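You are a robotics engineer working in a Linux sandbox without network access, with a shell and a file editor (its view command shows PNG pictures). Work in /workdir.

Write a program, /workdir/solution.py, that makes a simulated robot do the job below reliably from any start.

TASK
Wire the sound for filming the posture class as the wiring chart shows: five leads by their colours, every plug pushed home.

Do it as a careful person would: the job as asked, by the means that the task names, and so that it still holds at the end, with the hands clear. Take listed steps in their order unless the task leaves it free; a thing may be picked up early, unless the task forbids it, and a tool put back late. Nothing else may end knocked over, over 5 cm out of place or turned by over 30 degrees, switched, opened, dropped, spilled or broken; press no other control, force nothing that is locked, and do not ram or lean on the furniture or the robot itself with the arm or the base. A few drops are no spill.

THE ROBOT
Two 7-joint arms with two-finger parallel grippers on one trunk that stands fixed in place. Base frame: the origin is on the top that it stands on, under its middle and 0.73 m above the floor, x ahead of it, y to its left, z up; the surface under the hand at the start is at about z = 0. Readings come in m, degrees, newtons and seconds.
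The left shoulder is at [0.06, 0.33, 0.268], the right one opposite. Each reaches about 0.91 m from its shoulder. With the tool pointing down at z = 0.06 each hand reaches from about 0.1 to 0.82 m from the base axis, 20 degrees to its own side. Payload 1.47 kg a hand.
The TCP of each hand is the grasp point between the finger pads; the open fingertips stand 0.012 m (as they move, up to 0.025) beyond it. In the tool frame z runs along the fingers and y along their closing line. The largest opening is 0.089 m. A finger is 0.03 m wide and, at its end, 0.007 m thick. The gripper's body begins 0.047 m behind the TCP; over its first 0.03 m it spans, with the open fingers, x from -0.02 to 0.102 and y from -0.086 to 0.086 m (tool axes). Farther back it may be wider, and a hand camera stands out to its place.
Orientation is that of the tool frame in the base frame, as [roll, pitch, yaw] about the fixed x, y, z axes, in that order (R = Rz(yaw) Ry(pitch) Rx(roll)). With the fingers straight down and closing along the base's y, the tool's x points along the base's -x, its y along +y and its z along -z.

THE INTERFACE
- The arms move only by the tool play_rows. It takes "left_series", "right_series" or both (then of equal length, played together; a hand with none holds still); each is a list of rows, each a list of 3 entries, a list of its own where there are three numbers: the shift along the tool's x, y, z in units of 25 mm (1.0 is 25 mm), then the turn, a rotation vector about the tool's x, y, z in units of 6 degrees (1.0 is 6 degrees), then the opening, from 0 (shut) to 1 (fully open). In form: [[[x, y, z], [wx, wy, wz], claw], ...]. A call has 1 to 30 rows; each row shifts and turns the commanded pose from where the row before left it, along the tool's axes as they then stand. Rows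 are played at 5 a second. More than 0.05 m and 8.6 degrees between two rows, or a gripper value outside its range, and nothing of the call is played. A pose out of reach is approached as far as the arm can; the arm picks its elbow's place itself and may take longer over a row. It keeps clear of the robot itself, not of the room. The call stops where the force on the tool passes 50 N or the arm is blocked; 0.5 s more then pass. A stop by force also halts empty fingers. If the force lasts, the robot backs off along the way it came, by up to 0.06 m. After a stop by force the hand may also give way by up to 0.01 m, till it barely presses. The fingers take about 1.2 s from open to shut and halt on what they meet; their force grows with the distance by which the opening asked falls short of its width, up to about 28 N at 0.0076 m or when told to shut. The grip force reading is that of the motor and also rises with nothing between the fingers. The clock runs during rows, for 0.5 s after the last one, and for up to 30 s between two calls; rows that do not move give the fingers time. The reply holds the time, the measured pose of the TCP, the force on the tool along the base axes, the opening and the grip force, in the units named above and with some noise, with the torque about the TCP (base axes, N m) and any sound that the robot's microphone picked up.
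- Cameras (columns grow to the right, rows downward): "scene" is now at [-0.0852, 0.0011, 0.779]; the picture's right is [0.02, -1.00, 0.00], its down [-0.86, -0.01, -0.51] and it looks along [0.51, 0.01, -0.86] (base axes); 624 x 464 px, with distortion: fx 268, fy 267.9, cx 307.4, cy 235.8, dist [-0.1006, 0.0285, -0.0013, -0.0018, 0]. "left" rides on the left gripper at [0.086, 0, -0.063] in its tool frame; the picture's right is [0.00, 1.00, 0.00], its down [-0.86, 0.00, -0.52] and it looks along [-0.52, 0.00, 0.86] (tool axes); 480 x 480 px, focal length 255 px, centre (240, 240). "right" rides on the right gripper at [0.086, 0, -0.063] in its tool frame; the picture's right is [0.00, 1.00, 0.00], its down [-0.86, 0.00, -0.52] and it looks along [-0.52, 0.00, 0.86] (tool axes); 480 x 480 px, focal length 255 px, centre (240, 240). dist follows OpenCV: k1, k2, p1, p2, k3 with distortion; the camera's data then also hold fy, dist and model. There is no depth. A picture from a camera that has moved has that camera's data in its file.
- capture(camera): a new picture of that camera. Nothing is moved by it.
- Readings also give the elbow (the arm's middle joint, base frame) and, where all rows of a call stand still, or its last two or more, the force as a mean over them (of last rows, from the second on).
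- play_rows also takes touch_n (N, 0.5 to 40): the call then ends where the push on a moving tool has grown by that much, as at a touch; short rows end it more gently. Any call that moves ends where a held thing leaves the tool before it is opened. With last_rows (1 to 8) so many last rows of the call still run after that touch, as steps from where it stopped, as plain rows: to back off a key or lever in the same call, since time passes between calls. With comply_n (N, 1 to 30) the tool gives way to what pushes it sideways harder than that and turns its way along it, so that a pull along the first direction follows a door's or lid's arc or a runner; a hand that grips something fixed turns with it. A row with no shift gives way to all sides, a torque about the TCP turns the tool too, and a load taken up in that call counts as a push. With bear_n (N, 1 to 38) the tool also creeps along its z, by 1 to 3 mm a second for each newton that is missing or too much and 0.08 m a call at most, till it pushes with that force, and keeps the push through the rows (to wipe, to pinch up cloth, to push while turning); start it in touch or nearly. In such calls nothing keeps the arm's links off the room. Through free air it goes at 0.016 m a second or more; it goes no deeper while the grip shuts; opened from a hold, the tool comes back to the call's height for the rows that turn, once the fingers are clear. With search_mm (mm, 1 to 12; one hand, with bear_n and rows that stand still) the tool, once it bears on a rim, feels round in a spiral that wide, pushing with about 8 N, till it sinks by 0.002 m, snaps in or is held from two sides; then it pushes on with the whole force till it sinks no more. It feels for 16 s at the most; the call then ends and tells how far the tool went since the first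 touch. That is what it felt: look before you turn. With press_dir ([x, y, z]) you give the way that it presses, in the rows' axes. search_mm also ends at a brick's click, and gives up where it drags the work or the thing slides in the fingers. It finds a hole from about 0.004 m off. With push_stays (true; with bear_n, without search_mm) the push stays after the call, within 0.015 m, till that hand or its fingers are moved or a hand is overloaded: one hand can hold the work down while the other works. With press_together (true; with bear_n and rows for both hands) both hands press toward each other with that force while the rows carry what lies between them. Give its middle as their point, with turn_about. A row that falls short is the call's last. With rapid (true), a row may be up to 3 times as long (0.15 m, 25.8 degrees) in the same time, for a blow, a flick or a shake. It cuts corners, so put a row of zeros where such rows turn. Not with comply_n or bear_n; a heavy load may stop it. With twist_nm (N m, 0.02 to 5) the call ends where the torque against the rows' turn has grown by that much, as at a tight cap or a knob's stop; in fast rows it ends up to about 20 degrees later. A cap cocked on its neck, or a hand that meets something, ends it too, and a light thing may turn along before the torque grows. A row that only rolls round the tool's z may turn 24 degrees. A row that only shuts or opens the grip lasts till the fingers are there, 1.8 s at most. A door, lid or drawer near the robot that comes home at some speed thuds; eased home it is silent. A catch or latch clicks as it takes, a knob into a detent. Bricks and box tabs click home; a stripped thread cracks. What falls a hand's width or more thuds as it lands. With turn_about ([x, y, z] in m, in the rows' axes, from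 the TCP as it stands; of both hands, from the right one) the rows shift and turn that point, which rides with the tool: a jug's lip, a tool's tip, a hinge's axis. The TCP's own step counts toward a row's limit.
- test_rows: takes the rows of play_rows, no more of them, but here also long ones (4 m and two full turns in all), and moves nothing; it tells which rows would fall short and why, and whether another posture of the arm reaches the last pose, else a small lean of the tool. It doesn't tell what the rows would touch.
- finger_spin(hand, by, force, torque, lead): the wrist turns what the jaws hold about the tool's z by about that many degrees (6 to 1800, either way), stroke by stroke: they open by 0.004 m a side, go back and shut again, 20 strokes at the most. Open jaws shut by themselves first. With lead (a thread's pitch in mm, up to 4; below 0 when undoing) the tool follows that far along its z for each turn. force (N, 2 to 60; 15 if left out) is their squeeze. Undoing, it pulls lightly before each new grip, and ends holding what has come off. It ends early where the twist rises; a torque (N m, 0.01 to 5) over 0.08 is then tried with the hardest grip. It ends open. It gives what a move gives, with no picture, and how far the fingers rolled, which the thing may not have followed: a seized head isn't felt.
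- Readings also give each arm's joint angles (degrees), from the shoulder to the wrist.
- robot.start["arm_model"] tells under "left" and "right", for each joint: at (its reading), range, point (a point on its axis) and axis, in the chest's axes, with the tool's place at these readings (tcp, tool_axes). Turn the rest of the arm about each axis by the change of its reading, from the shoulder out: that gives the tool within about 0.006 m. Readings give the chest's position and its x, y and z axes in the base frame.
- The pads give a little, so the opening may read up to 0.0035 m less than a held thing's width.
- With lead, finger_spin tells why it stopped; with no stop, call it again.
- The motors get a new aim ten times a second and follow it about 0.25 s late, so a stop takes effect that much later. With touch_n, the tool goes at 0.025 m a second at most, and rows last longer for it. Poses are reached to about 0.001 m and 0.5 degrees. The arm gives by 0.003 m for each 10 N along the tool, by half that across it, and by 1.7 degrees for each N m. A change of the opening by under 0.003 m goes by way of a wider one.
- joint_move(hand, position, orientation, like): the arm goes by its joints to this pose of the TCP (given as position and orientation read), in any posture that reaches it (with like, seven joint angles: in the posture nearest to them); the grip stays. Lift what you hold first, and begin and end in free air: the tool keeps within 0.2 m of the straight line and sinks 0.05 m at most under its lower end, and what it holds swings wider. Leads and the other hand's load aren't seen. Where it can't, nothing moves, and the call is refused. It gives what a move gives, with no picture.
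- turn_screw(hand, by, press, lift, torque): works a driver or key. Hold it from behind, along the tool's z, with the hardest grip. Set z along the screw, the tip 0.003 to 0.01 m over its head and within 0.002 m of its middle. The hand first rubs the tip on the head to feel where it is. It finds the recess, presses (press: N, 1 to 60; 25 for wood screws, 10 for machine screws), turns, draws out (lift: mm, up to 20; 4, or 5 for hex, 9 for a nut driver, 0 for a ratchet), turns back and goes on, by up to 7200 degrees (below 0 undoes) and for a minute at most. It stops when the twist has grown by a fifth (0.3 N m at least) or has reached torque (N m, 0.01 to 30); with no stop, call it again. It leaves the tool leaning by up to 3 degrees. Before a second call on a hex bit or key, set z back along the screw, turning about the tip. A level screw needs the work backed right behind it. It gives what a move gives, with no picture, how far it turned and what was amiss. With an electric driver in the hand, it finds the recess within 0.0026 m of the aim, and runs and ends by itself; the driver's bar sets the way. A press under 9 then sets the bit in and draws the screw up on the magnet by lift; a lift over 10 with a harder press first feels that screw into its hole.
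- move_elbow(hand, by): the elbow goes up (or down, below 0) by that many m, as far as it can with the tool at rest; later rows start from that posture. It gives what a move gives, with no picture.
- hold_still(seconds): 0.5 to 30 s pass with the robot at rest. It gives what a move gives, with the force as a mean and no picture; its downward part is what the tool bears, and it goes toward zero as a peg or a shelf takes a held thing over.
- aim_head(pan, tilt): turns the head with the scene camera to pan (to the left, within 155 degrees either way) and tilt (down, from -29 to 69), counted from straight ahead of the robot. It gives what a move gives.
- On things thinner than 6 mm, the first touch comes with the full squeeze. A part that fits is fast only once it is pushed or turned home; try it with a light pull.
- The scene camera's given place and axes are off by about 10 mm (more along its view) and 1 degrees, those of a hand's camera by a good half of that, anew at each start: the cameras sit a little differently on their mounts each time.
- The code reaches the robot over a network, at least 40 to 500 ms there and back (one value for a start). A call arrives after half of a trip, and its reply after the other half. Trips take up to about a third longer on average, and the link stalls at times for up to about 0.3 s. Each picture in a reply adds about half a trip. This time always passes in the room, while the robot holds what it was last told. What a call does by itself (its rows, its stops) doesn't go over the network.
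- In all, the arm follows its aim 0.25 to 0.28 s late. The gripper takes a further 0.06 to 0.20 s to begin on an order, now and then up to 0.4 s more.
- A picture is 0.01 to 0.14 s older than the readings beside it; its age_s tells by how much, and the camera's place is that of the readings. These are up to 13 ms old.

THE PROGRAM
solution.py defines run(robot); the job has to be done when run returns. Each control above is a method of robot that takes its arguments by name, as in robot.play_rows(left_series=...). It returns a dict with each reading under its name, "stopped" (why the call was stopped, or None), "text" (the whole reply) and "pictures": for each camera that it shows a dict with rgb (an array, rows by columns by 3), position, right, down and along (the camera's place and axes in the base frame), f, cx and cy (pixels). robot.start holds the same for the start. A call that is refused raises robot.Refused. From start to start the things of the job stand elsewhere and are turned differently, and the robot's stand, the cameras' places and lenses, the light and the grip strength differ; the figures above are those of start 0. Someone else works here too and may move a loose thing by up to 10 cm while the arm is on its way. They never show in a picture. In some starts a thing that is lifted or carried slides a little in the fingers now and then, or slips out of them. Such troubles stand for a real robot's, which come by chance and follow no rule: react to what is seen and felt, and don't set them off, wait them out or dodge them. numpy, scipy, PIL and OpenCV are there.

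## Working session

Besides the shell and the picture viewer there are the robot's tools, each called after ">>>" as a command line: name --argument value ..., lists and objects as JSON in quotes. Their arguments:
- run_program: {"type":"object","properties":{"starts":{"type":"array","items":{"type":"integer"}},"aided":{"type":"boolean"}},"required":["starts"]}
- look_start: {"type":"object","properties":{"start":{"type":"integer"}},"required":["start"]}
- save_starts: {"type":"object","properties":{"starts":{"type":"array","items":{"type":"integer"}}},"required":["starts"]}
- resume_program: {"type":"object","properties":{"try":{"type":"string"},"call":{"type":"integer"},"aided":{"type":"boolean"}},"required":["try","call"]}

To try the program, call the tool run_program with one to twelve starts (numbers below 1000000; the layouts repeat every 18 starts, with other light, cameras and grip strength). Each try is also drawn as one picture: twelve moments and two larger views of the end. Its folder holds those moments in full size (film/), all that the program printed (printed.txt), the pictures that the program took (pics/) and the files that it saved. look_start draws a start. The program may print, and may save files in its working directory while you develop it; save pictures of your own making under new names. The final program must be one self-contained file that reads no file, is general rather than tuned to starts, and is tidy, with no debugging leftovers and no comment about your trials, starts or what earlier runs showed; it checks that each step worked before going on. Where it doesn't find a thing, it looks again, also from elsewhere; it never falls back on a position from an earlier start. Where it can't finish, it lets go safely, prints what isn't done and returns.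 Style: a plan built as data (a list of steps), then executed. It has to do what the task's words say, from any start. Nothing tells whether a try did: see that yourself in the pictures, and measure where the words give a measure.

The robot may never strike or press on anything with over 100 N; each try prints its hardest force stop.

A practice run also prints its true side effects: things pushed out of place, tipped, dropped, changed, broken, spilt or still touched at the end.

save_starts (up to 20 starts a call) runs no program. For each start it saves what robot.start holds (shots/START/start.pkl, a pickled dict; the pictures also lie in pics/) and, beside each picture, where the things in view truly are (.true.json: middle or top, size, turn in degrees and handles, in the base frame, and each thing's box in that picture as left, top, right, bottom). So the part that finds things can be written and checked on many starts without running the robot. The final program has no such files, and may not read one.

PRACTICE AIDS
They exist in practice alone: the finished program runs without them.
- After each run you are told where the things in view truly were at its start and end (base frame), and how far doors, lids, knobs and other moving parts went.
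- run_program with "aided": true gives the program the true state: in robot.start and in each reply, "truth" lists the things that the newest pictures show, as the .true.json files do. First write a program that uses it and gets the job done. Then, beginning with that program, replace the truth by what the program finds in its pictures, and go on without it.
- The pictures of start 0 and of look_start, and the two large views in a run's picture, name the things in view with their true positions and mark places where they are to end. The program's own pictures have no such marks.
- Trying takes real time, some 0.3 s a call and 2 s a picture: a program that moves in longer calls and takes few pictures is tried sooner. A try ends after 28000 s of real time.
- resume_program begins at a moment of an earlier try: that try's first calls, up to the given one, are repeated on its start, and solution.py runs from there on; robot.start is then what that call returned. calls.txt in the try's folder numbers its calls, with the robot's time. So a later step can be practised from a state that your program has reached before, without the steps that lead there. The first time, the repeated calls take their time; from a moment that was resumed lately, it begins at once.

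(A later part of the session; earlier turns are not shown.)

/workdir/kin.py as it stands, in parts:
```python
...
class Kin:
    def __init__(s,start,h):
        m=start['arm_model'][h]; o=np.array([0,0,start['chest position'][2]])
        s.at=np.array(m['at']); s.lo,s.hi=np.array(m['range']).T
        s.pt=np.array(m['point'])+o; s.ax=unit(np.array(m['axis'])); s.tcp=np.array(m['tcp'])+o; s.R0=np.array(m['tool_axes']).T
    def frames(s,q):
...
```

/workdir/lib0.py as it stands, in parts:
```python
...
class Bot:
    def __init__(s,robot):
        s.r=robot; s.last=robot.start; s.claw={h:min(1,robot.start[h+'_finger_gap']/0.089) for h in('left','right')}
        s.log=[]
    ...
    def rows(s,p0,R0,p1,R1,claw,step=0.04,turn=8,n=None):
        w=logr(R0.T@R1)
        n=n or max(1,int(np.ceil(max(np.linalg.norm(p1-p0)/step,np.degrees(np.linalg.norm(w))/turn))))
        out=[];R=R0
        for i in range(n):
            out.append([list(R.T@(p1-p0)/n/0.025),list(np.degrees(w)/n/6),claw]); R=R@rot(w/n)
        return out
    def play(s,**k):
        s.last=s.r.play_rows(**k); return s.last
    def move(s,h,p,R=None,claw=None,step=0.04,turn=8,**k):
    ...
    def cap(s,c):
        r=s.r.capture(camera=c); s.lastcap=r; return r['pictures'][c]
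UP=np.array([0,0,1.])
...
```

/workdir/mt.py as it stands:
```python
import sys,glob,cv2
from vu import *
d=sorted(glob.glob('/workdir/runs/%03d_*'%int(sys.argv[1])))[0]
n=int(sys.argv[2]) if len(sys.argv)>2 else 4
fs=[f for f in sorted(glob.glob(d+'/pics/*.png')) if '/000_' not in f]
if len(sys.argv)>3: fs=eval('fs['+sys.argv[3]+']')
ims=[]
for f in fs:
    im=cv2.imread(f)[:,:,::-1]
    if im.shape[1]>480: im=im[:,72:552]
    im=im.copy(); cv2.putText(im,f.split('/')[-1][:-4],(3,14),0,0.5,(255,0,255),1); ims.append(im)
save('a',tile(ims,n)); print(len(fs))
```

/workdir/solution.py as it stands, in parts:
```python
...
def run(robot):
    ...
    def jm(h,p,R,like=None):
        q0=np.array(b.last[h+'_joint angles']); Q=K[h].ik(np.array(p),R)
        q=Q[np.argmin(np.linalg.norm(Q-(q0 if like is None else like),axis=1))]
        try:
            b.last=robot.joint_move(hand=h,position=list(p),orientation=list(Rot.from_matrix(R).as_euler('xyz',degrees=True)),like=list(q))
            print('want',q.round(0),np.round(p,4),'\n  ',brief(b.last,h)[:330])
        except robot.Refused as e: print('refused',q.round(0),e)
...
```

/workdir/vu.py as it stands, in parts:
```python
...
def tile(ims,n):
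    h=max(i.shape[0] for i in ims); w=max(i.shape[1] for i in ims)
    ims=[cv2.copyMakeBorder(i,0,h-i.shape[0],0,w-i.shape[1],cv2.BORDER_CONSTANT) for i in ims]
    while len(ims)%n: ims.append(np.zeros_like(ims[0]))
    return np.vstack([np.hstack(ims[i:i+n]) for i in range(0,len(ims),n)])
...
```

```bash
cd /workdir
mkdir -p src && cat > src/p1.py <<'EOF'
"""Wires the sound for the posture class: five leads, each plug pushed home in its socket.

Each plug is taken from the table with a leaning hand, turned upright, measured in the fingers by
the other hand's camera, and pushed into its socket until it snaps in and stands a light pull.
Lengths are in metres and angles in degrees; a pose is a pair (position, rotation matrix).
"""
from dataclasses import dataclass, field

import cv2
import numpy as np
from PIL import Image, ImageDraw, ImageFont
from scipy.optimize import least_squares
from scipy.spatial.transform import Rotation

UP = np.array([0.0, 0.0, 1.0])
HANDS = ("left", "right")
FULL_GAP = 0.089
FINGER_END = 0.025
FINGER_HALF = 0.015
FINGER_THICK = 0.007
CAMERA_AT = np.array([0.086, 0.0, -0.063])
CAMERA_SLANT = 31.2


class Setback(Exception):
    """A step did not work out; the message says what was seen or felt."""


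# ---------------------------------------------------------------- geometry

def norm(v):
    return np.linalg.norm(v, axis=-1)


def unit(v):
    return v / norm(v)[..., None]


def dot(a, b):
    return np.sum(a * b, axis=-1)


def apply(R, v):
    return (R @ np.asarray(v, float)[..., None])[..., 0]


def inverse(R):
    return np.swapaxes(R, -1, -2)


def wrap(degrees):
    return (degrees + 180) % 360 - 180


def heading(azimuth):
    a = np.radians(azimuth)
    return np.stack([np.cos(a), np.sin(a), 0 * a], axis=-1)


def azimuth_of(v):
    return np.degrees(np.arctan2(v[..., 1], v[..., 0]))


def axis_rotation(axis, radians):
    a = np.asarray(radians, float)[..., None, None]
    K = np.cross(np.eye(3), np.asarray(axis, float)[..., None, :])
    return np.eye(3) + np.sin(a) * K + (1 - np.cos(a)) * (K @ K)


def angle_about(axis, a, b):
    """The turn about the axis that brings a towards b, in radians."""
    return np.arctan2(dot(axis, np.cross(a, b)), dot(a, b) - dot(a, axis) * dot(b, axis))


def angles_for_dot(axis, a, b, value):
    """Both turns of a about the axis after which its product with b has that value."""
    fixed = dot(a, axis) * dot(b, axis)
    c, s = dot(a, b) - fixed, dot(b, np.cross(axis, a))
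    with np.errstate(invalid="ignore", divide="ignore"):
        spread = np.arccos((value - fixed) / np.hypot(c, s))
    return np.stack([np.arctan2(s, c) + spread, np.arctan2(s, c) - spread])


def leaning(azimuth, lean):
    """A hand with its camera on the azimuth's side, the fingers leaning that way from straight down."""
    d, a = heading(azimuth), np.radians(lean)
    x, z = d * np.cos(a) + UP * np.sin(a), d * np.sin(a) - UP * np.cos(a)
    return np.stack([x, np.cross(z, x), z], axis=1)


def shifted(pose, by):
    return pose[0] + by, pose[1]


def box_distance(points, boxes):
    """Distance of each point to the nearest upright box (x, y, azimuth, half length, half width, top)."""
    boxes = np.asarray(boxes, float)
    dx, dy = points[..., None, 0] - boxes[:, 0], points[..., None, 1] - boxes[:, 1]
    c, s = np.cos(np.radians(boxes[:, 2])), np.sin(np.radians(boxes[:, 2]))
    u = np.maximum(np.abs(dx * c + dy * s) - boxes[:, 3], 0)
    v = np.maximum(np.abs(dy * c - dx * s) - boxes[:, 4], 0)
    w = np.maximum(points[..., None, 2] - boxes[:, 5], 0)
    return np.sqrt((u * u + v * v + w * w).min(axis=-1))


# ---------------------------------------------------------------- the arms

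def hand_balls(gap):
    """Balls (x, y, z, radius) in the tool frame that cover the gripper, its camera and the wrist."""
    balls = [(0.094, 0, -0.082, 0.022), (0.058, 0, -0.11, 0.016), (-0.04, 0, -0.105, 0.028),
             (0, 0, -0.068, 0.023), (0, 0, -0.165, 0.047), (0, 0, -0.205, 0.055), (0, 0, -0.247, 0.06)]
    for side in (-1, 1):
        pad = side * gap / 2
        balls += [(x, pad + side * 0.0035, 0.0215, 0.004) for x in (-0.0115, 0, 0.0115)]
        balls += [(x, pad + side * 0.006, z, 0.008) for x in (-0.008, 0.008) for z in (0.008, -0.008)]
        balls += [(0, pad + side * 0.018, -0.026, 0.014), (0, pad + side * 0.038, -0.045, 0.012)]
        balls += [(0, side * 0.029, z, r) for z, r in ((-0.068, 0.024), (-0.095, 0.029), (-0.125, 0.034))]
    return np.array(balls, float)


class Linkage:
    """Forward and inverse kinematics of one arm, from the model that the robot gives."""

    LINK_RADII = np.array([0.065, 0.065, 0.065, 0.08, 0.065, 0.06, 0.055, 0.05, 0.055])

    def __init__(self, model, chest):
        self.at = np.array(model["at"])
        self.low, self.high = np.array(model["range"]).T
        self.points = np.array(model["point"]) + chest
        self.axes = unit(np.array(model["axis"]))
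        self.tcp = np.array(model["tcp"]) + chest
        self.tool = np.array(model["tool_axes"]).T
        self.shoulder = self.points[0]

    def frames(self, q):
        turns = np.radians(q - self.at)
        R, p, frames = np.eye(3), np.zeros(3), []
        for j, (axis, point) in enumerate(zip(self.axes, self.points)):
            step = axis_rotation(axis, turns[..., j])
            p, R = p + apply(R, point - apply(step, point)), R @ step
            frames.append((p, R))
        return frames

    def pose(self, q):
        p, R = self.frames(q)[6]
        return p + apply(R, self.tcp), R @ self.tool

    def balls(self, q, gap):
        """Centres and radii of balls over the links (first) and the hand, for postures q."""
        frames = self.frames(q)
        upper, elbow, wrist = (frames[j][0] + apply(frames[j][1], self.points[j]) for j in (2, 3, 4))
        forearm = apply(frames[4][1], self.axes[4])
        forearm = forearm * np.sign(dot(forearm, elbow - wrist))[..., None]
        links = [self.shoulder + (upper - self.shoulder) * part for part in (0.35, 0.7, 1.0)] + [elbow]
        links += [wrist + forearm * back for back in (0.3, 0.22, 0.15, 0.075, 0.0)]
        hand = hand_balls(gap)
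        p, R = frames[6]
        on_hand = p[..., None, :] + (self.tcp + hand[:, :3] @ self.tool.T) @ inverse(R)
        return np.concatenate([np.stack(links, axis=-2), on_hand], axis=-2), np.r_[self.LINK_RADII, hand[:, 3]]

    def postures(self, pose):
        """The postures that reach the pose, solved in closed form for each angle of the last joint."""
        a, elbow, wrist = self.axes, self.points[3], self.points[4]
        t7 = np.radians(np.arange(self.low[6], self.high[6], 3.0) - self.at[6])
        whole = pose[1] @ self.tool.T
        G = whole @ axis_rotation(a[6], -t7)
        reach = pose[0] + whole @ (self.points[6] - self.tcp) + apply(G, wrist - self.points[6]) - self.shoulder
        fore, upper = wrist - elbow, self.shoulder - elbow
        t4 = angles_for_dot(a[3], fore, upper, (fore @ fore + upper @ upper - dot(reach, reach)) / 2)
        R4 = axis_rotation(a[3], t4)
        aim = axis_rotation(unit(unit(apply(R4, fore) - upper) + unit(reach)), np.pi)
        swivel = angles_for_dot(unit(reach), apply(aim @ R4, a[4]), apply(G, a[5]), 0.0)
        R3 = axis_rotation(unit(reach), swivel) @ aim
        rest = inverse(R3 @ R4) @ G
        t5 = angle_about(a[4], a[5], apply(rest, a[5]))
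        t6 = -angle_about(a[5], a[4], apply(inverse(rest), a[4]))
        t2 = angles_for_dot(a[1], a[2], a[0], dot(apply(R3, a[2]), a[0]))
        R2 = axis_rotation(a[1], t2)
        t1 = angle_about(a[0], apply(R2, a[2]), apply(R3, a[2]))
        t3 = angle_about(a[2], a[1], apply(inverse(axis_rotation(a[0], t1) @ R2) @ R3, a[1]))
        q = np.degrees(np.stack(np.broadcast_arrays(t1, t2, t3, t4, t5, t6, t7), axis=-1)).reshape(-1, 7)
        middle = (self.low + self.high) / 2
        q = wrap(q + self.at - middle) + middle
        usable = np.all((q > self.low + 6) & (q < self.high - 6), axis=1)
        return q[usable & (q[:, 5] > 10) & (np.abs(q[:, [0, 2, 4]]).max(axis=1) < 140)]

    def strain(self, q):
        """How awkward a posture is: twisted, or near the end of a joint."""
        margin = np.minimum(q - self.low, self.high - q)
        twist = (q[..., 2] / 60) ** 2 + (q[..., 4] / 80) ** 2 + (q[..., 1] / 90) ** 2
        return twist + 6 * np.exp(-margin / 12).sum(axis=-1) + 6 * np.exp(-np.abs(q[..., 5]) / 15)


class Arm:
    """One arm with its gripper and camera; long moves are planned by joints, short ones are straight."""

    TRUNK = [(-0.02, 0, 0, 0.03, 0.03, 0.9), (0.0, 0, 0, 0.09, 0.03, 0.13), (0.02, 0, 0, 0.05, 0.05, 0.07)]

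    def __init__(self, cell, name):
        start = cell.robot.start
        self.cell, self.name, self.side = cell, name, 1 if name == "left" else -1
        self.linkage = Linkage(start["arm_model"][name], UP * start["chest position"][2])
        self.opening = min(self.gap, FULL_GAP)
        self.mount = np.zeros(6)

    def reading(self, what):
        return np.array(self.cell.reading[f"{self.name}_{what}"])

    @property
    def pose(self):
        return self.reading("position"), Rotation.from_euler("xyz", self.reading("orientation"), degrees=True).as_matrix()

    @property
    def joints(self):
        return self.reading("joint angles")

    @property
    def gap(self):
        return float(self.reading("finger_gap"))

    @property
    def other(self):
        return self.cell.arms[HANDS[self.side > 0]]

    def clearance(self, q, gap=None, other_at=None):
        """For postures q: the room left to the things on the table, and to the robot itself."""
        centres, radii = self.linkage.balls(q, self.gap if gap is None else gap)
        links = len(Linkage.LINK_RADII)
        spare = np.where(np.arange(len(radii)) < links, 0.03, 0.0)
        things = box_distance(centres, self.cell.obstacles()) - radii - spare
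        big = radii > 0.02
        things[..., big] = np.minimum(things, centres[..., 2] - radii - spare)[..., big]
        x, y, z = self.linkage.shoulder
        robot = box_distance(centres, self.TRUNK + [(x, -y, 0, 0.065, 0.065, z + 0.06)]) - radii
        own = box_distance(centres[..., links - 2:, :], [(x, y, 0, 0, 0, z)]) - radii[links - 2:] - 0.06
        theirs, their_radii = self.other.linkage.balls(self.other.joints if other_at is None else other_at, self.other.gap)
        mine, coarse = radii > 0.0075, their_radii > 0.0075
        apart = norm(centres[..., mine, None, :] - theirs[coarse]) - radii[mine, None] - their_radii[coarse] - 0.015
        return things.min(axis=-1), np.minimum.reduce([robot.min(axis=-1), own.min(axis=-1), apart.min(axis=(-1, -2))])

    def options(self, pose, margin=0.02, **setting):
        """The clear postures at a pose, with their costs."""
        q = self.linkage.postures(pose)
        if not len(q):
            return q, np.zeros(0)
        things, robot = self.clearance(q, **setting)
        clear = (things > margin) & (robot > 0.005)
        return q[clear], (self.linkage.strain(q) + 3 * np.exp(-np.maximum(robot, 0) / 0.025))[clear]

    def cost(self, pose, margin=0.02, **setting):
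        return self.options(pose, margin, **setting)[1].min(initial=np.inf)

    def line_is_clear(self, a, b, margin):
        q = a + (b - a) * np.linspace(0, 1, int(np.abs(b - a).max() / 3) + 3)[:, None]
        things, robot = self.clearance(q)
        return (things.min() > min(margin, things[0] - 0.002, things[-1] - 0.002)
                and robot.min() > min(0.005, robot[0] - 0.002))

    def swing(self, q):
        """Goes to a posture in a straight line of the joints, in stretches short enough to stay on it."""
        first = self.joints
        count = int(np.abs(q - first).max() / 60) + 1
        for i in range(1, count + 1):
            like = first + (q - first) * i / count
            p, R = self.linkage.pose(like)
            self.cell.call("joint_move", hand=self.name, position=p.tolist(), like=like.tolist(),
                           orientation=Rotation.from_matrix(R).as_euler("xyz", degrees=True).tolist())
            if self.cell.reading["stopped"]:
                raise Setback(f"the {self.name} arm was stopped on its way: {self.cell.reading['stopped']}")

    def go(self, pose, margin=0.02):
        """Takes the hand to a pose through free air, by a detour if the direct way is not clear."""
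        q, costs = self.options(pose, margin)
        now = self.joints
        ranked = q[np.argsort(costs + norm(q - now) / 150)]
        goals = ranked[:30:4]
        for goal in goals:
            if self.line_is_clear(now, goal, 0.02):
                return self.swing(goal)
        chance = np.random.default_rng(0)
        for spread in (12, 25, 45):
            for goal in goals[:3]:
                vias = now + (goal - now) * chance.uniform(0.1, 0.9, (80, 1)) + chance.normal(0, spread, (80, 7))
                vias = np.clip(vias, self.linkage.low + 10, self.linkage.high - 10)
                things, robot = self.clearance(vias)
                vias = vias[(things > 0.04) & (robot > 0.02) & (vias[:, 5] > 15)]
                for via in vias[np.argsort(norm(vias - now) + norm(vias - goal))][:20]:
                    if self.line_is_clear(now, via, 0.02) and self.line_is_clear(via, goal, 0.02):
                        self.swing(via)
                        return self.swing(goal)
        raise Setback(f"the {self.name} arm has no clear way to {np.round(pose[0], 2)}")

    def route(self, poses, first=None, margin=0.01, **setting):
        """The cheapest smooth chain of postures through the poses, and its cost."""
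        last = (self.joints if first is None else first)[None]
        total, stages = np.zeros(1), []
        for pose in poses:
            q, costs = self.options(pose, margin, **setting)
            if not len(q):
                return None, np.inf
            step = q[:, None] - last
            sums = total + np.where(np.abs(step).max(axis=-1) < 60, dot(step, step) / 40 ** 2, np.inf)
            stages.append((q, sums.argmin(axis=1)))
            last, total = q, sums.min(axis=1) + costs / 2
        i, chain = total.argmin(), []
        for q, before in reversed(stages):
            chain.insert(0, q[i])
            i = before[i]
        return (chain, total.min()) if np.isfinite(total.min()) else (None, np.inf)

    def play(self, rows, **limits):
        """Plays rows of (shift, turn) in the tool's axes; tells whether something stopped them."""
        series = [[(np.asarray(shift) / 0.025).tolist(), (np.asarray(turn) / 6).tolist(), self.opening / FULL_GAP]
                  for shift, turn in rows]
        return bool(self.cell.call("play_rows", **{f"{self.name}_series": series}, **limits)["stopped"])

    def slide(self, pose, step=0.02, **limits):
        """Moves straight to a pose nearby; tells whether something stopped the hand."""
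        p, R = self.pose
        turn = Rotation.from_matrix(R.T @ pose[1]).as_rotvec(degrees=True)
        count = int(np.clip(np.ceil(max(norm(pose[0] - p) / step, norm(turn) / 5)), 1, 30))
        along = [R @ Rotation.from_rotvec(turn * i / count, degrees=True).as_matrix() for i in range(count)]
        return self.play([(Ri.T @ (pose[0] - p) / count, turn / count) for Ri in along], **limits)

    def set_gap(self, gap):
        self.opening = gap
        self.play([(np.zeros(3), np.zeros(3))])

    def look(self):
        return View(self.cell.call("capture", camera=self.name)["pictures"][self.name], self)

    def rise(self, height):
        p, R = self.pose
        if p[2] < height - 0.005:
            self.slide((p + UP * (height - p[2]), R))

    def park(self):
        """Takes the arm up and out to its own side, away from the other's work."""
        place = np.array([0.24, 0.6 * self.side, 0.33])
        if norm(self.pose[0] - place) > 0.02:
            self.go((place, leaning(90 * self.side if self.side * self.pose[1][1, 0] > -0.3 else 0, 0)))


def camera_pose(place, azimuth, tilt):
    """The hand's pose with its camera at that place, looking towards the azimuth, tilted from straight down."""
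    R = leaning(azimuth + 180, CAMERA_SLANT - tilt)
    return np.asarray(place, float) - R @ CAMERA_AT, R


EOF
cat > src/p2.py <<'EOF'
# ---------------------------------------------------------------- pictures

class View:
    """A hand camera's picture; its pose includes the arm's present estimate of the camera's mounting error."""

    def __init__(self, picture, arm):
        self.arm, self.rgb = arm, np.asarray(picture["rgb"])
        self.given_place = np.array(picture["position"], float)
        self.given_axes = np.stack([picture["right"], picture["down"], picture["along"]], axis=1).astype(float)
        self.focal, self.middle = picture["f"], np.array([picture["cx"], picture["cy"]])
        self.hand_pose, self.gap = arm.pose, arm.gap

    def mounted(self, mount=None):
        mount = self.arm.mount if mount is None else mount
        return self.given_place + self.given_axes @ mount[:3], self.given_axes @ Rotation.from_rotvec(mount[3:]).as_matrix()

    @property
    def place(self):
        return self.mounted()[0]

    def project(self, points, mount=None):
        """Column and row of points, counted from the middle of the first pixel."""
        place, axes = self.mounted(mount)
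        local = (points - place) @ axes
        return self.focal * local[..., :2] / np.maximum(local[..., 2:], 1e-3) + self.middle - 0.5

    def ray(self, pixel):
        return unit(self.mounted()[1] @ np.r_[(pixel + 0.5 - self.middle) / self.focal, 1.0])

    def at_height(self, pixel, z):
        ray = self.ray(pixel)
        return self.place + ray * (z - self.place[2]) / ray[2]

    def sees(self, points, border=5):
        pixels = self.project(points)
        return np.all((pixels > border) & (pixels < np.array(self.rgb.shape[1::-1]) - 1 - border), axis=-1)

    def sample(self, image, points, outside=0.0):
        pixels = self.project(points).astype(np.float32)
        return cv2.remap(image, pixels[..., 0], pixels[..., 1], cv2.INTER_LINEAR,
                         borderMode=cv2.BORDER_CONSTANT, borderValue=outside)

    @property
    def grey(self):
        return self.rgb.astype(np.float32).mean(axis=2)


def level_grid(centre, half_length, half_width, step, azimuth=0.0):
    """Points of a level sheet as seen from above: rows run against the azimuth, columns to its right."""
    ahead = step * np.arange(round(half_length / step), -round(half_length / step) - 1, -1)
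    left = step * np.arange(round(half_width / step), -round(half_width / step) - 1, -1)
    return centre + ahead[:, None, None] * heading(azimuth) + left[None, :, None] * heading(azimuth + 90)


def correlation(image, pattern, least_contrast):
    """Normalised correlation with a pattern of odd size, centred on each pixel; low where the image is flat."""
    pattern = (pattern - pattern.mean()) / pattern.std() / pattern.size
    size = pattern.shape[::-1]
    variance = cv2.blur(image * image, size) - cv2.blur(image, size) ** 2
    return cv2.filter2D(image, -1, pattern.astype(np.float32)) / np.sqrt(np.maximum(variance, least_contrast ** 2))


def peaks(score, least, apart):
    """Local maxima as (row, column, value), to a fraction of a pixel, best first."""
    tops = (score == cv2.dilate(score, np.ones((apart, apart), np.uint8))) & (score > least)
    found = []
    for i, j in np.argwhere(tops[1:-1, 1:-1]) + 1:
        offsets = [(a - c) / (2 * min(a - 2 * b + c, -1e-9)) for a, b, c in (score[i - 1:i + 2, j], score[i, j - 1:j + 2])]
        found.append((i + offsets[0], j + offsets[1], float(score[i, j])))
    return sorted(found, key=lambda peak: -peak[2])


def grid_point(grid, row, column):
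    return grid[0, 0] + (grid[1, 0] - grid[0, 0]) * row + (grid[0, 1] - grid[0, 0]) * column


# ---------------------------------------------------------------- sockets

RING_RADIUS = 0.0083
HOLE_RADII = (0.0022, 0.0036)


def find_rings(view, centre, half_length, half_width, scales=(1.0,), least=0.84):
    """Pixels of the white socket rings that show about a level area, best first."""
    step = 0.0006
    grid = level_grid(centre, half_length + 0.014, half_width + 0.014, step)
    image = view.sample(view.grey, grid)
    score = np.zeros_like(image)
    for scale in scales:
        half = round(1.35 * RING_RADIUS * scale / step)
        r = np.hypot(*np.mgrid[-half:half + 1, -half:half + 1]) * step / scale
        for hole in HOLE_RADII:
            ring = np.clip((RING_RADIUS - r) / 0.0016 + 0.5, 0, 1) * np.clip((r - hole) / 0.0016 + 0.5, 0, 1)
            score = np.maximum(score, correlation(image, ring, 12))
    spots = [grid_point(grid, row, column) for row, column, _ in peaks(score, least, 21)]
    return [view.project(spot) for spot in spots if view.sees(spot, 14)]


def nearest_point(places, rays):
    across = np.eye(3) - rays[:, :, None] * rays[:, None, :]
    return np.linalg.solve(across.sum(axis=0) + 1e-9 * np.eye(3), apply(across, places).sum(axis=0))


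def group_sightings(sightings, tolerance, least_views):
    """Sorts (view, pixel) sightings into groups whose rays meet in one point on top of a device."""
    places = np.array([view.place for view, _ in sightings])
    rays = np.array([view.ray(pixel) for view, pixel in sightings])
    heights = np.arange(0.02, 0.1, tolerance / 3)
    trials = (places[:, None] + rays[:, None] * ((heights - places[:, 2:]) / rays[:, 2:])[..., None]).reshape(-1, 3)
    misses = norm(np.cross(trials[:, None] - places, rays))
    groups = []
    while True:
        best = np.maximum(1 - (misses / tolerance) ** 2, 0).sum(axis=1).argmax()
        members = {}
        for i in np.argsort(-misses[best]):
            if misses[best, i] < tolerance:
                members[sightings[i][0]] = i
        chosen = list(members.values())
        if len(chosen) < least_views:
            return groups
        misses[:, chosen] = np.inf
        if norm(np.cross(rays[chosen][:, None], rays[chosen])).max() > 0.2:
            groups.append((nearest_point(places[chosen], rays[chosen]), [sightings[i] for i in chosen]))


def calibrate(arms, groups):
    """Fits both cameras' mounting errors and the rings' places to the sightings; gives the typical miss in pixels."""
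    by_view = {}
    for k, (_, sightings) in enumerate(groups):
        for view, pixel in sightings:
            by_view.setdefault(view, []).append((k, *pixel))
    by_view = {view: np.array(rows) for view, rows in by_view.items()}

    def misses(x):
        mounts, points = dict(zip(arms, x[:12].reshape(2, 6))), x[12:].reshape(-1, 3)
        errors = [view.project(points[rows[:, 0].astype(int)], mounts[view.arm]) - rows[:, 1:] for view, rows in by_view.items()]
        return np.r_[np.concatenate(errors).ravel() / 0.25, x[:12] / np.tile([0.008] * 3 + [0.015] * 3, 2)]

    guess = np.concatenate([arm.mount for arm in arms] + [point for point, _ in groups])
    fit = least_squares(misses, guess, loss="soft_l1", x_scale=0.001, max_nfev=60)
    for arm, mount in zip(arms, fit.x[:12].reshape(2, 6)):
        arm.mount = mount
    return np.median(np.abs(fit.fun[:-12])) * 0.25


EOF
cat > src/t_survey.py <<'EOF'
class Cell:
    def __init__(self, robot):
        self.robot, self.reading = robot, robot.start
        self.arms = {name: Arm(self, name) for name in HANDS}
        self.truth={}
    def call(self, control, **arguments):
        try:
            reply = getattr(self.robot, control)(**arguments)
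        except self.robot.Refused as refusal:
            raise Setback(f"{control} was refused: {refusal}") from None
        self.reading = {**self.reading, **reply}
        for t in reply.get('truth',[]):
            if 'plug' not in t['name'] and 'lead' not in t['name']: self.truth[t['name']]=t
        return reply
    def obstacles(self):
        return [(0.48,0,0,0.12,0.6,0.13),(0.48,0.3,0,0.1,0.15,0.19),(0.8,0,0,0.25,1,0.36),(0.4,-0.8,0,0.25,0.42,0.06),(0.9,0,0,0.27,1,1.5)]

def run(robot):
    import pickle,time
    cell=Cell(robot); views=[]; out=[]
    for arm in cell.arms.values(): arm.rise(0.28)
    for arm in cell.arms.values():
        s=arm.side
        arm.other.park()
        for place,az,tilt in [((0.36,s*0.26,0.31),-s*20,15),((0.40,s*0.05,0.31),-s*60,12),((0.38,-s*0.12,0.31),-s*130,15),((0.36,-s*0.30,0.31),-s*30,15),((0.26,-s*0.25,0.2),-s*30,40),((0.24,-s*0.06,0.19),-s*15,50)]:
            t=time.process_time()
            try: arm.go(camera_pose(place,az,tilt))
            except Setback as e: print(e); continue
            r=cell.call('capture',camera=arm.name); out.append({k:v for k,v in r.items()})
            print(arm.name,place,arm.joints,r['time'],round(time.process_time()-t,2))
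    pickle.dump((robot.start,out,cell.truth),open('survey.pkl','wb'))
EOF
cat src/p1.py src/p2.py src/t_survey.py > solution.py
```

```text
(no output)
```

>>> run_program --starts '[0]' --aided true

```text
start 0: the program crashed; ended at 12 s after 8 calls; force stops 0; side effects: none; picture: runs/006_start0/film.png
truly, at the start (base frame, m): red lead middle [0.231, -0.038, 0.003]; red plug middle [0.273, 0.26, 0.007], turned -11.0 degrees; red plug middle [0.193, -0.337, 0.007], turned 171.0 degrees; yellow lead middle [0.179, 0.111, 0.003]; yellow plug middle [0.231, 0.344, 0.006], turned 3.0 degrees; yellow plug middle [0.127, -0.122, 0.006], turned -5.0 degrees; green lead middle [0.365, -0.107, 0.003]; green plug middle [0.362, 0.118, 0.006], turned 4.0 degrees; green plug middle [0.366, -0.33, 0.006], turned 176.0 degrees; blue lead middle [0.278, -0.074, 0.003]; blue plug middle [0.307, 0.136, 0.009], turned 4.0 degrees; blue plug middle [0.284, -0.287, 0.006], turned -179.0 degrees; purple lead middle [0.309, 0.09, 0.003]; purple plug middle [0.301, 0.357, 0.008], turned 179.0 degrees; purple plug middle [0.317, -0.177, 0.008], turned 166.0 degrees; video camera middle [0.436, -0.179, 0.058], turned -93.0 degrees
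truly, at the end (base frame, m): red lead middle [0.231, -0.038, 0.003]; red plug middle [0.273, 0.26, 0.007], turned -11.0 degrees; red plug middle [0.193, -0.337, 0.007], turned 171.0 degrees; yellow lead middle [0.179, 0.111, 0.003]; yellow plug middle [0.127, -0.122, 0.006], turned -5.0 degrees; green lead middle [0.365, -0.107, 0.003]; green plug middle [0.362, 0.118, 0.006], turned 4.0 degrees; green plug middle [0.366, -0.33, 0.006], turned 176.0 degrees; blue lead middle [0.278, -0.074, 0.003]; blue plug middle [0.307, 0.136, 0.009], turned 4.0 degrees; blue plug middle [0.284, -0.287, 0.006], turned -179.0 degrees; purple lead middle [0.309, 0.09, 0.003]; purple plug middle [0.301, 0.357, 0.008], turned 179.0 degrees; purple plug middle [0.317, -0.177, 0.008], turned 166.0 degrees; sound mixer middle [0.446, -0.01, 0.03], turned -90.0 degrees; wiring chart middle [0.633, 0.035, 0.133], turned -89.0 degrees
the left arm has no clear way to [0.42 0.24 0.23]
Traceback (most recent call last):
  File "solution.py", line 524, in run
    print(arm.name,place,arm.joints,r['time'],round(time.process_time()-t,2))
                                    ~^^^^^^^^
KeyError: 'time'
```

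```bash
cd /workdir; ls runs/006*; python3 mt.py 6 4
```

```text
calls.txt
film
film.png
pics
printed.txt
solution.py
1
```

View /workdir/v/a.png

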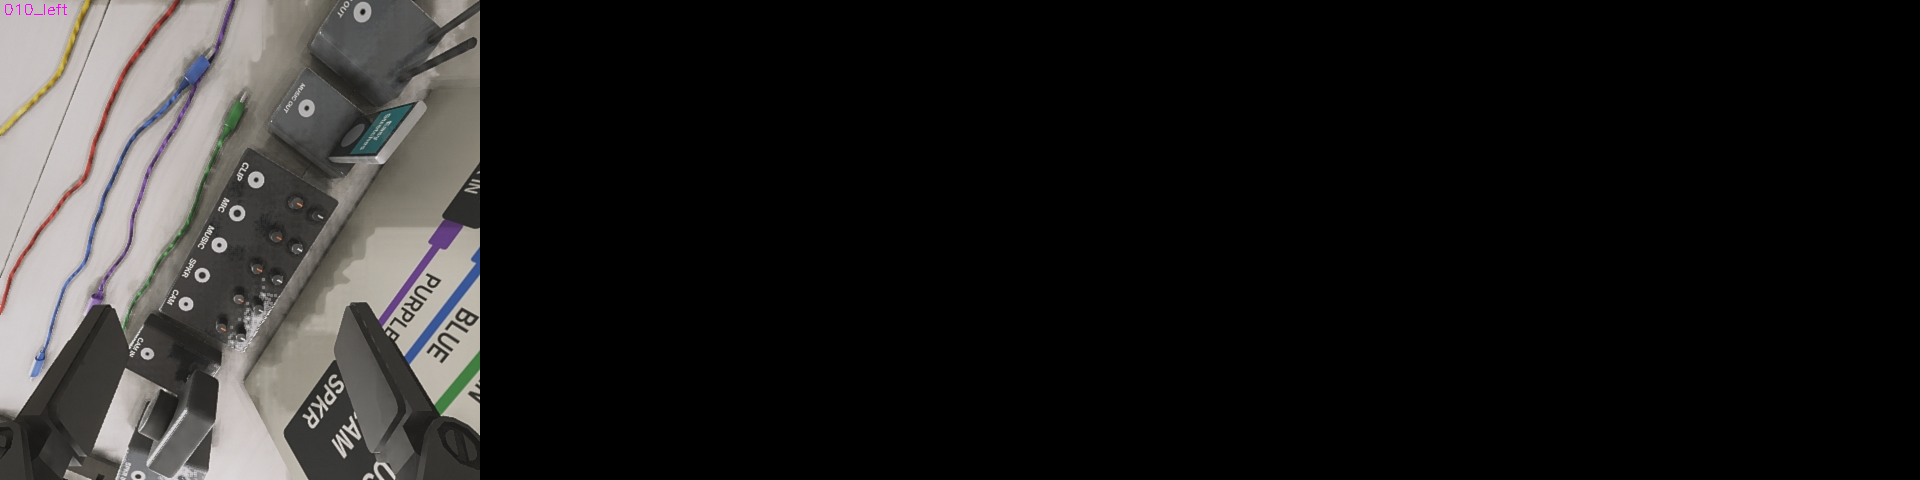

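```bash
cd /workdir && ls -la . src v runs | head -120
```

```text
.:
total 92
drwxr-xr-x  9 agent agent  4096 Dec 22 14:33 .
drwxr-xr-x 22 root  root   4096 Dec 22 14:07 ..
drwxr-xr-x  2 agent agent  4096 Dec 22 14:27 __pycache__
-rw-r--r--  1 agent agent  3334 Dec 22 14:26 kin.py
-rw-r--r--  1 agent agent  2724 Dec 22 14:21 lib0.py
-rw-r--r--  1 agent agent   496 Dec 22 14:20 mt.py
drwxr-xr-x  2 agent agent  4096 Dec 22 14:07 pics
drwxr-xr-x  7 agent agent  4096 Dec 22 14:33 runs
drwxr-xr-x 20 agent agent  4096 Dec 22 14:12 shots
-rw-r--r--  1 agent agent 24393 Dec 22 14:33 solution.py
drwxr-xr-x  2 agent agent  4096 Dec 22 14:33 src
drwxr-xr-x  3 agent agent  4096 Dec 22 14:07 start0
-rw-r--r--  1 agent agent  2114 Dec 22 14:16 t1.py
-rw-r--r--  1 agent agent  1240 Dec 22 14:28 t2.py
-rw-r--r--  1 agent agent  2305 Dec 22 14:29 t3.py
drwxr-xr-x  2 agent agent  4096 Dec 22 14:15 v
-rw-r--r--  1 agent agent  1327 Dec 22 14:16 vu.py

runs:
total 28
drwxr-xr-x 7 agent agent 4096 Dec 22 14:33 .
drwxr-xr-x 9 agent agent 4096 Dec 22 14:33 ..
drwxr-xr-x 4 agent agent 4096 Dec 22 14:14 002_start0
drwxr-xr-x 4 agent agent 4096 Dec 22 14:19 003_start1
drwxr-xr-x 4 agent agent 4096 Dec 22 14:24 004_start0
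drwxr-xr-x 4 agent agent 4096 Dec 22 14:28 005_start13
drwxr-xr-x 4 agent agent 4096 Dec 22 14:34 006_start0

src:
total 36
drwxr-xr-x 2 agent agent  4096 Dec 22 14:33 .
drwxr-xr-x 9 agent agent  4096 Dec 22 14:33 ..
-rw-r--r-- 1 agent agent 15871 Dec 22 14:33 p1.py
-rw-r--r-- 1 agent agent  6929 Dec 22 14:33 p2.py
-rw-r--r-- 1 agent agent  1593 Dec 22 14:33 t_survey.py

v:
total 7832
drwxr-xr-x 2 agent agent    4096 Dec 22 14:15 .
drwxr-xr-x 9 agent agent    4096 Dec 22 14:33 ..
-rw-r--r-- 1 agent agent  387933 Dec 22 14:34 a.png
-rw-r--r-- 1 agent agent 2472594 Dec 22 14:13 scenes0.png
-rw-r--r-- 1 agent agent 2544289 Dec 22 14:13 scenes1.png
-rw-r--r-- 1 agent agent 2600309 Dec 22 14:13 scenes2.png
```

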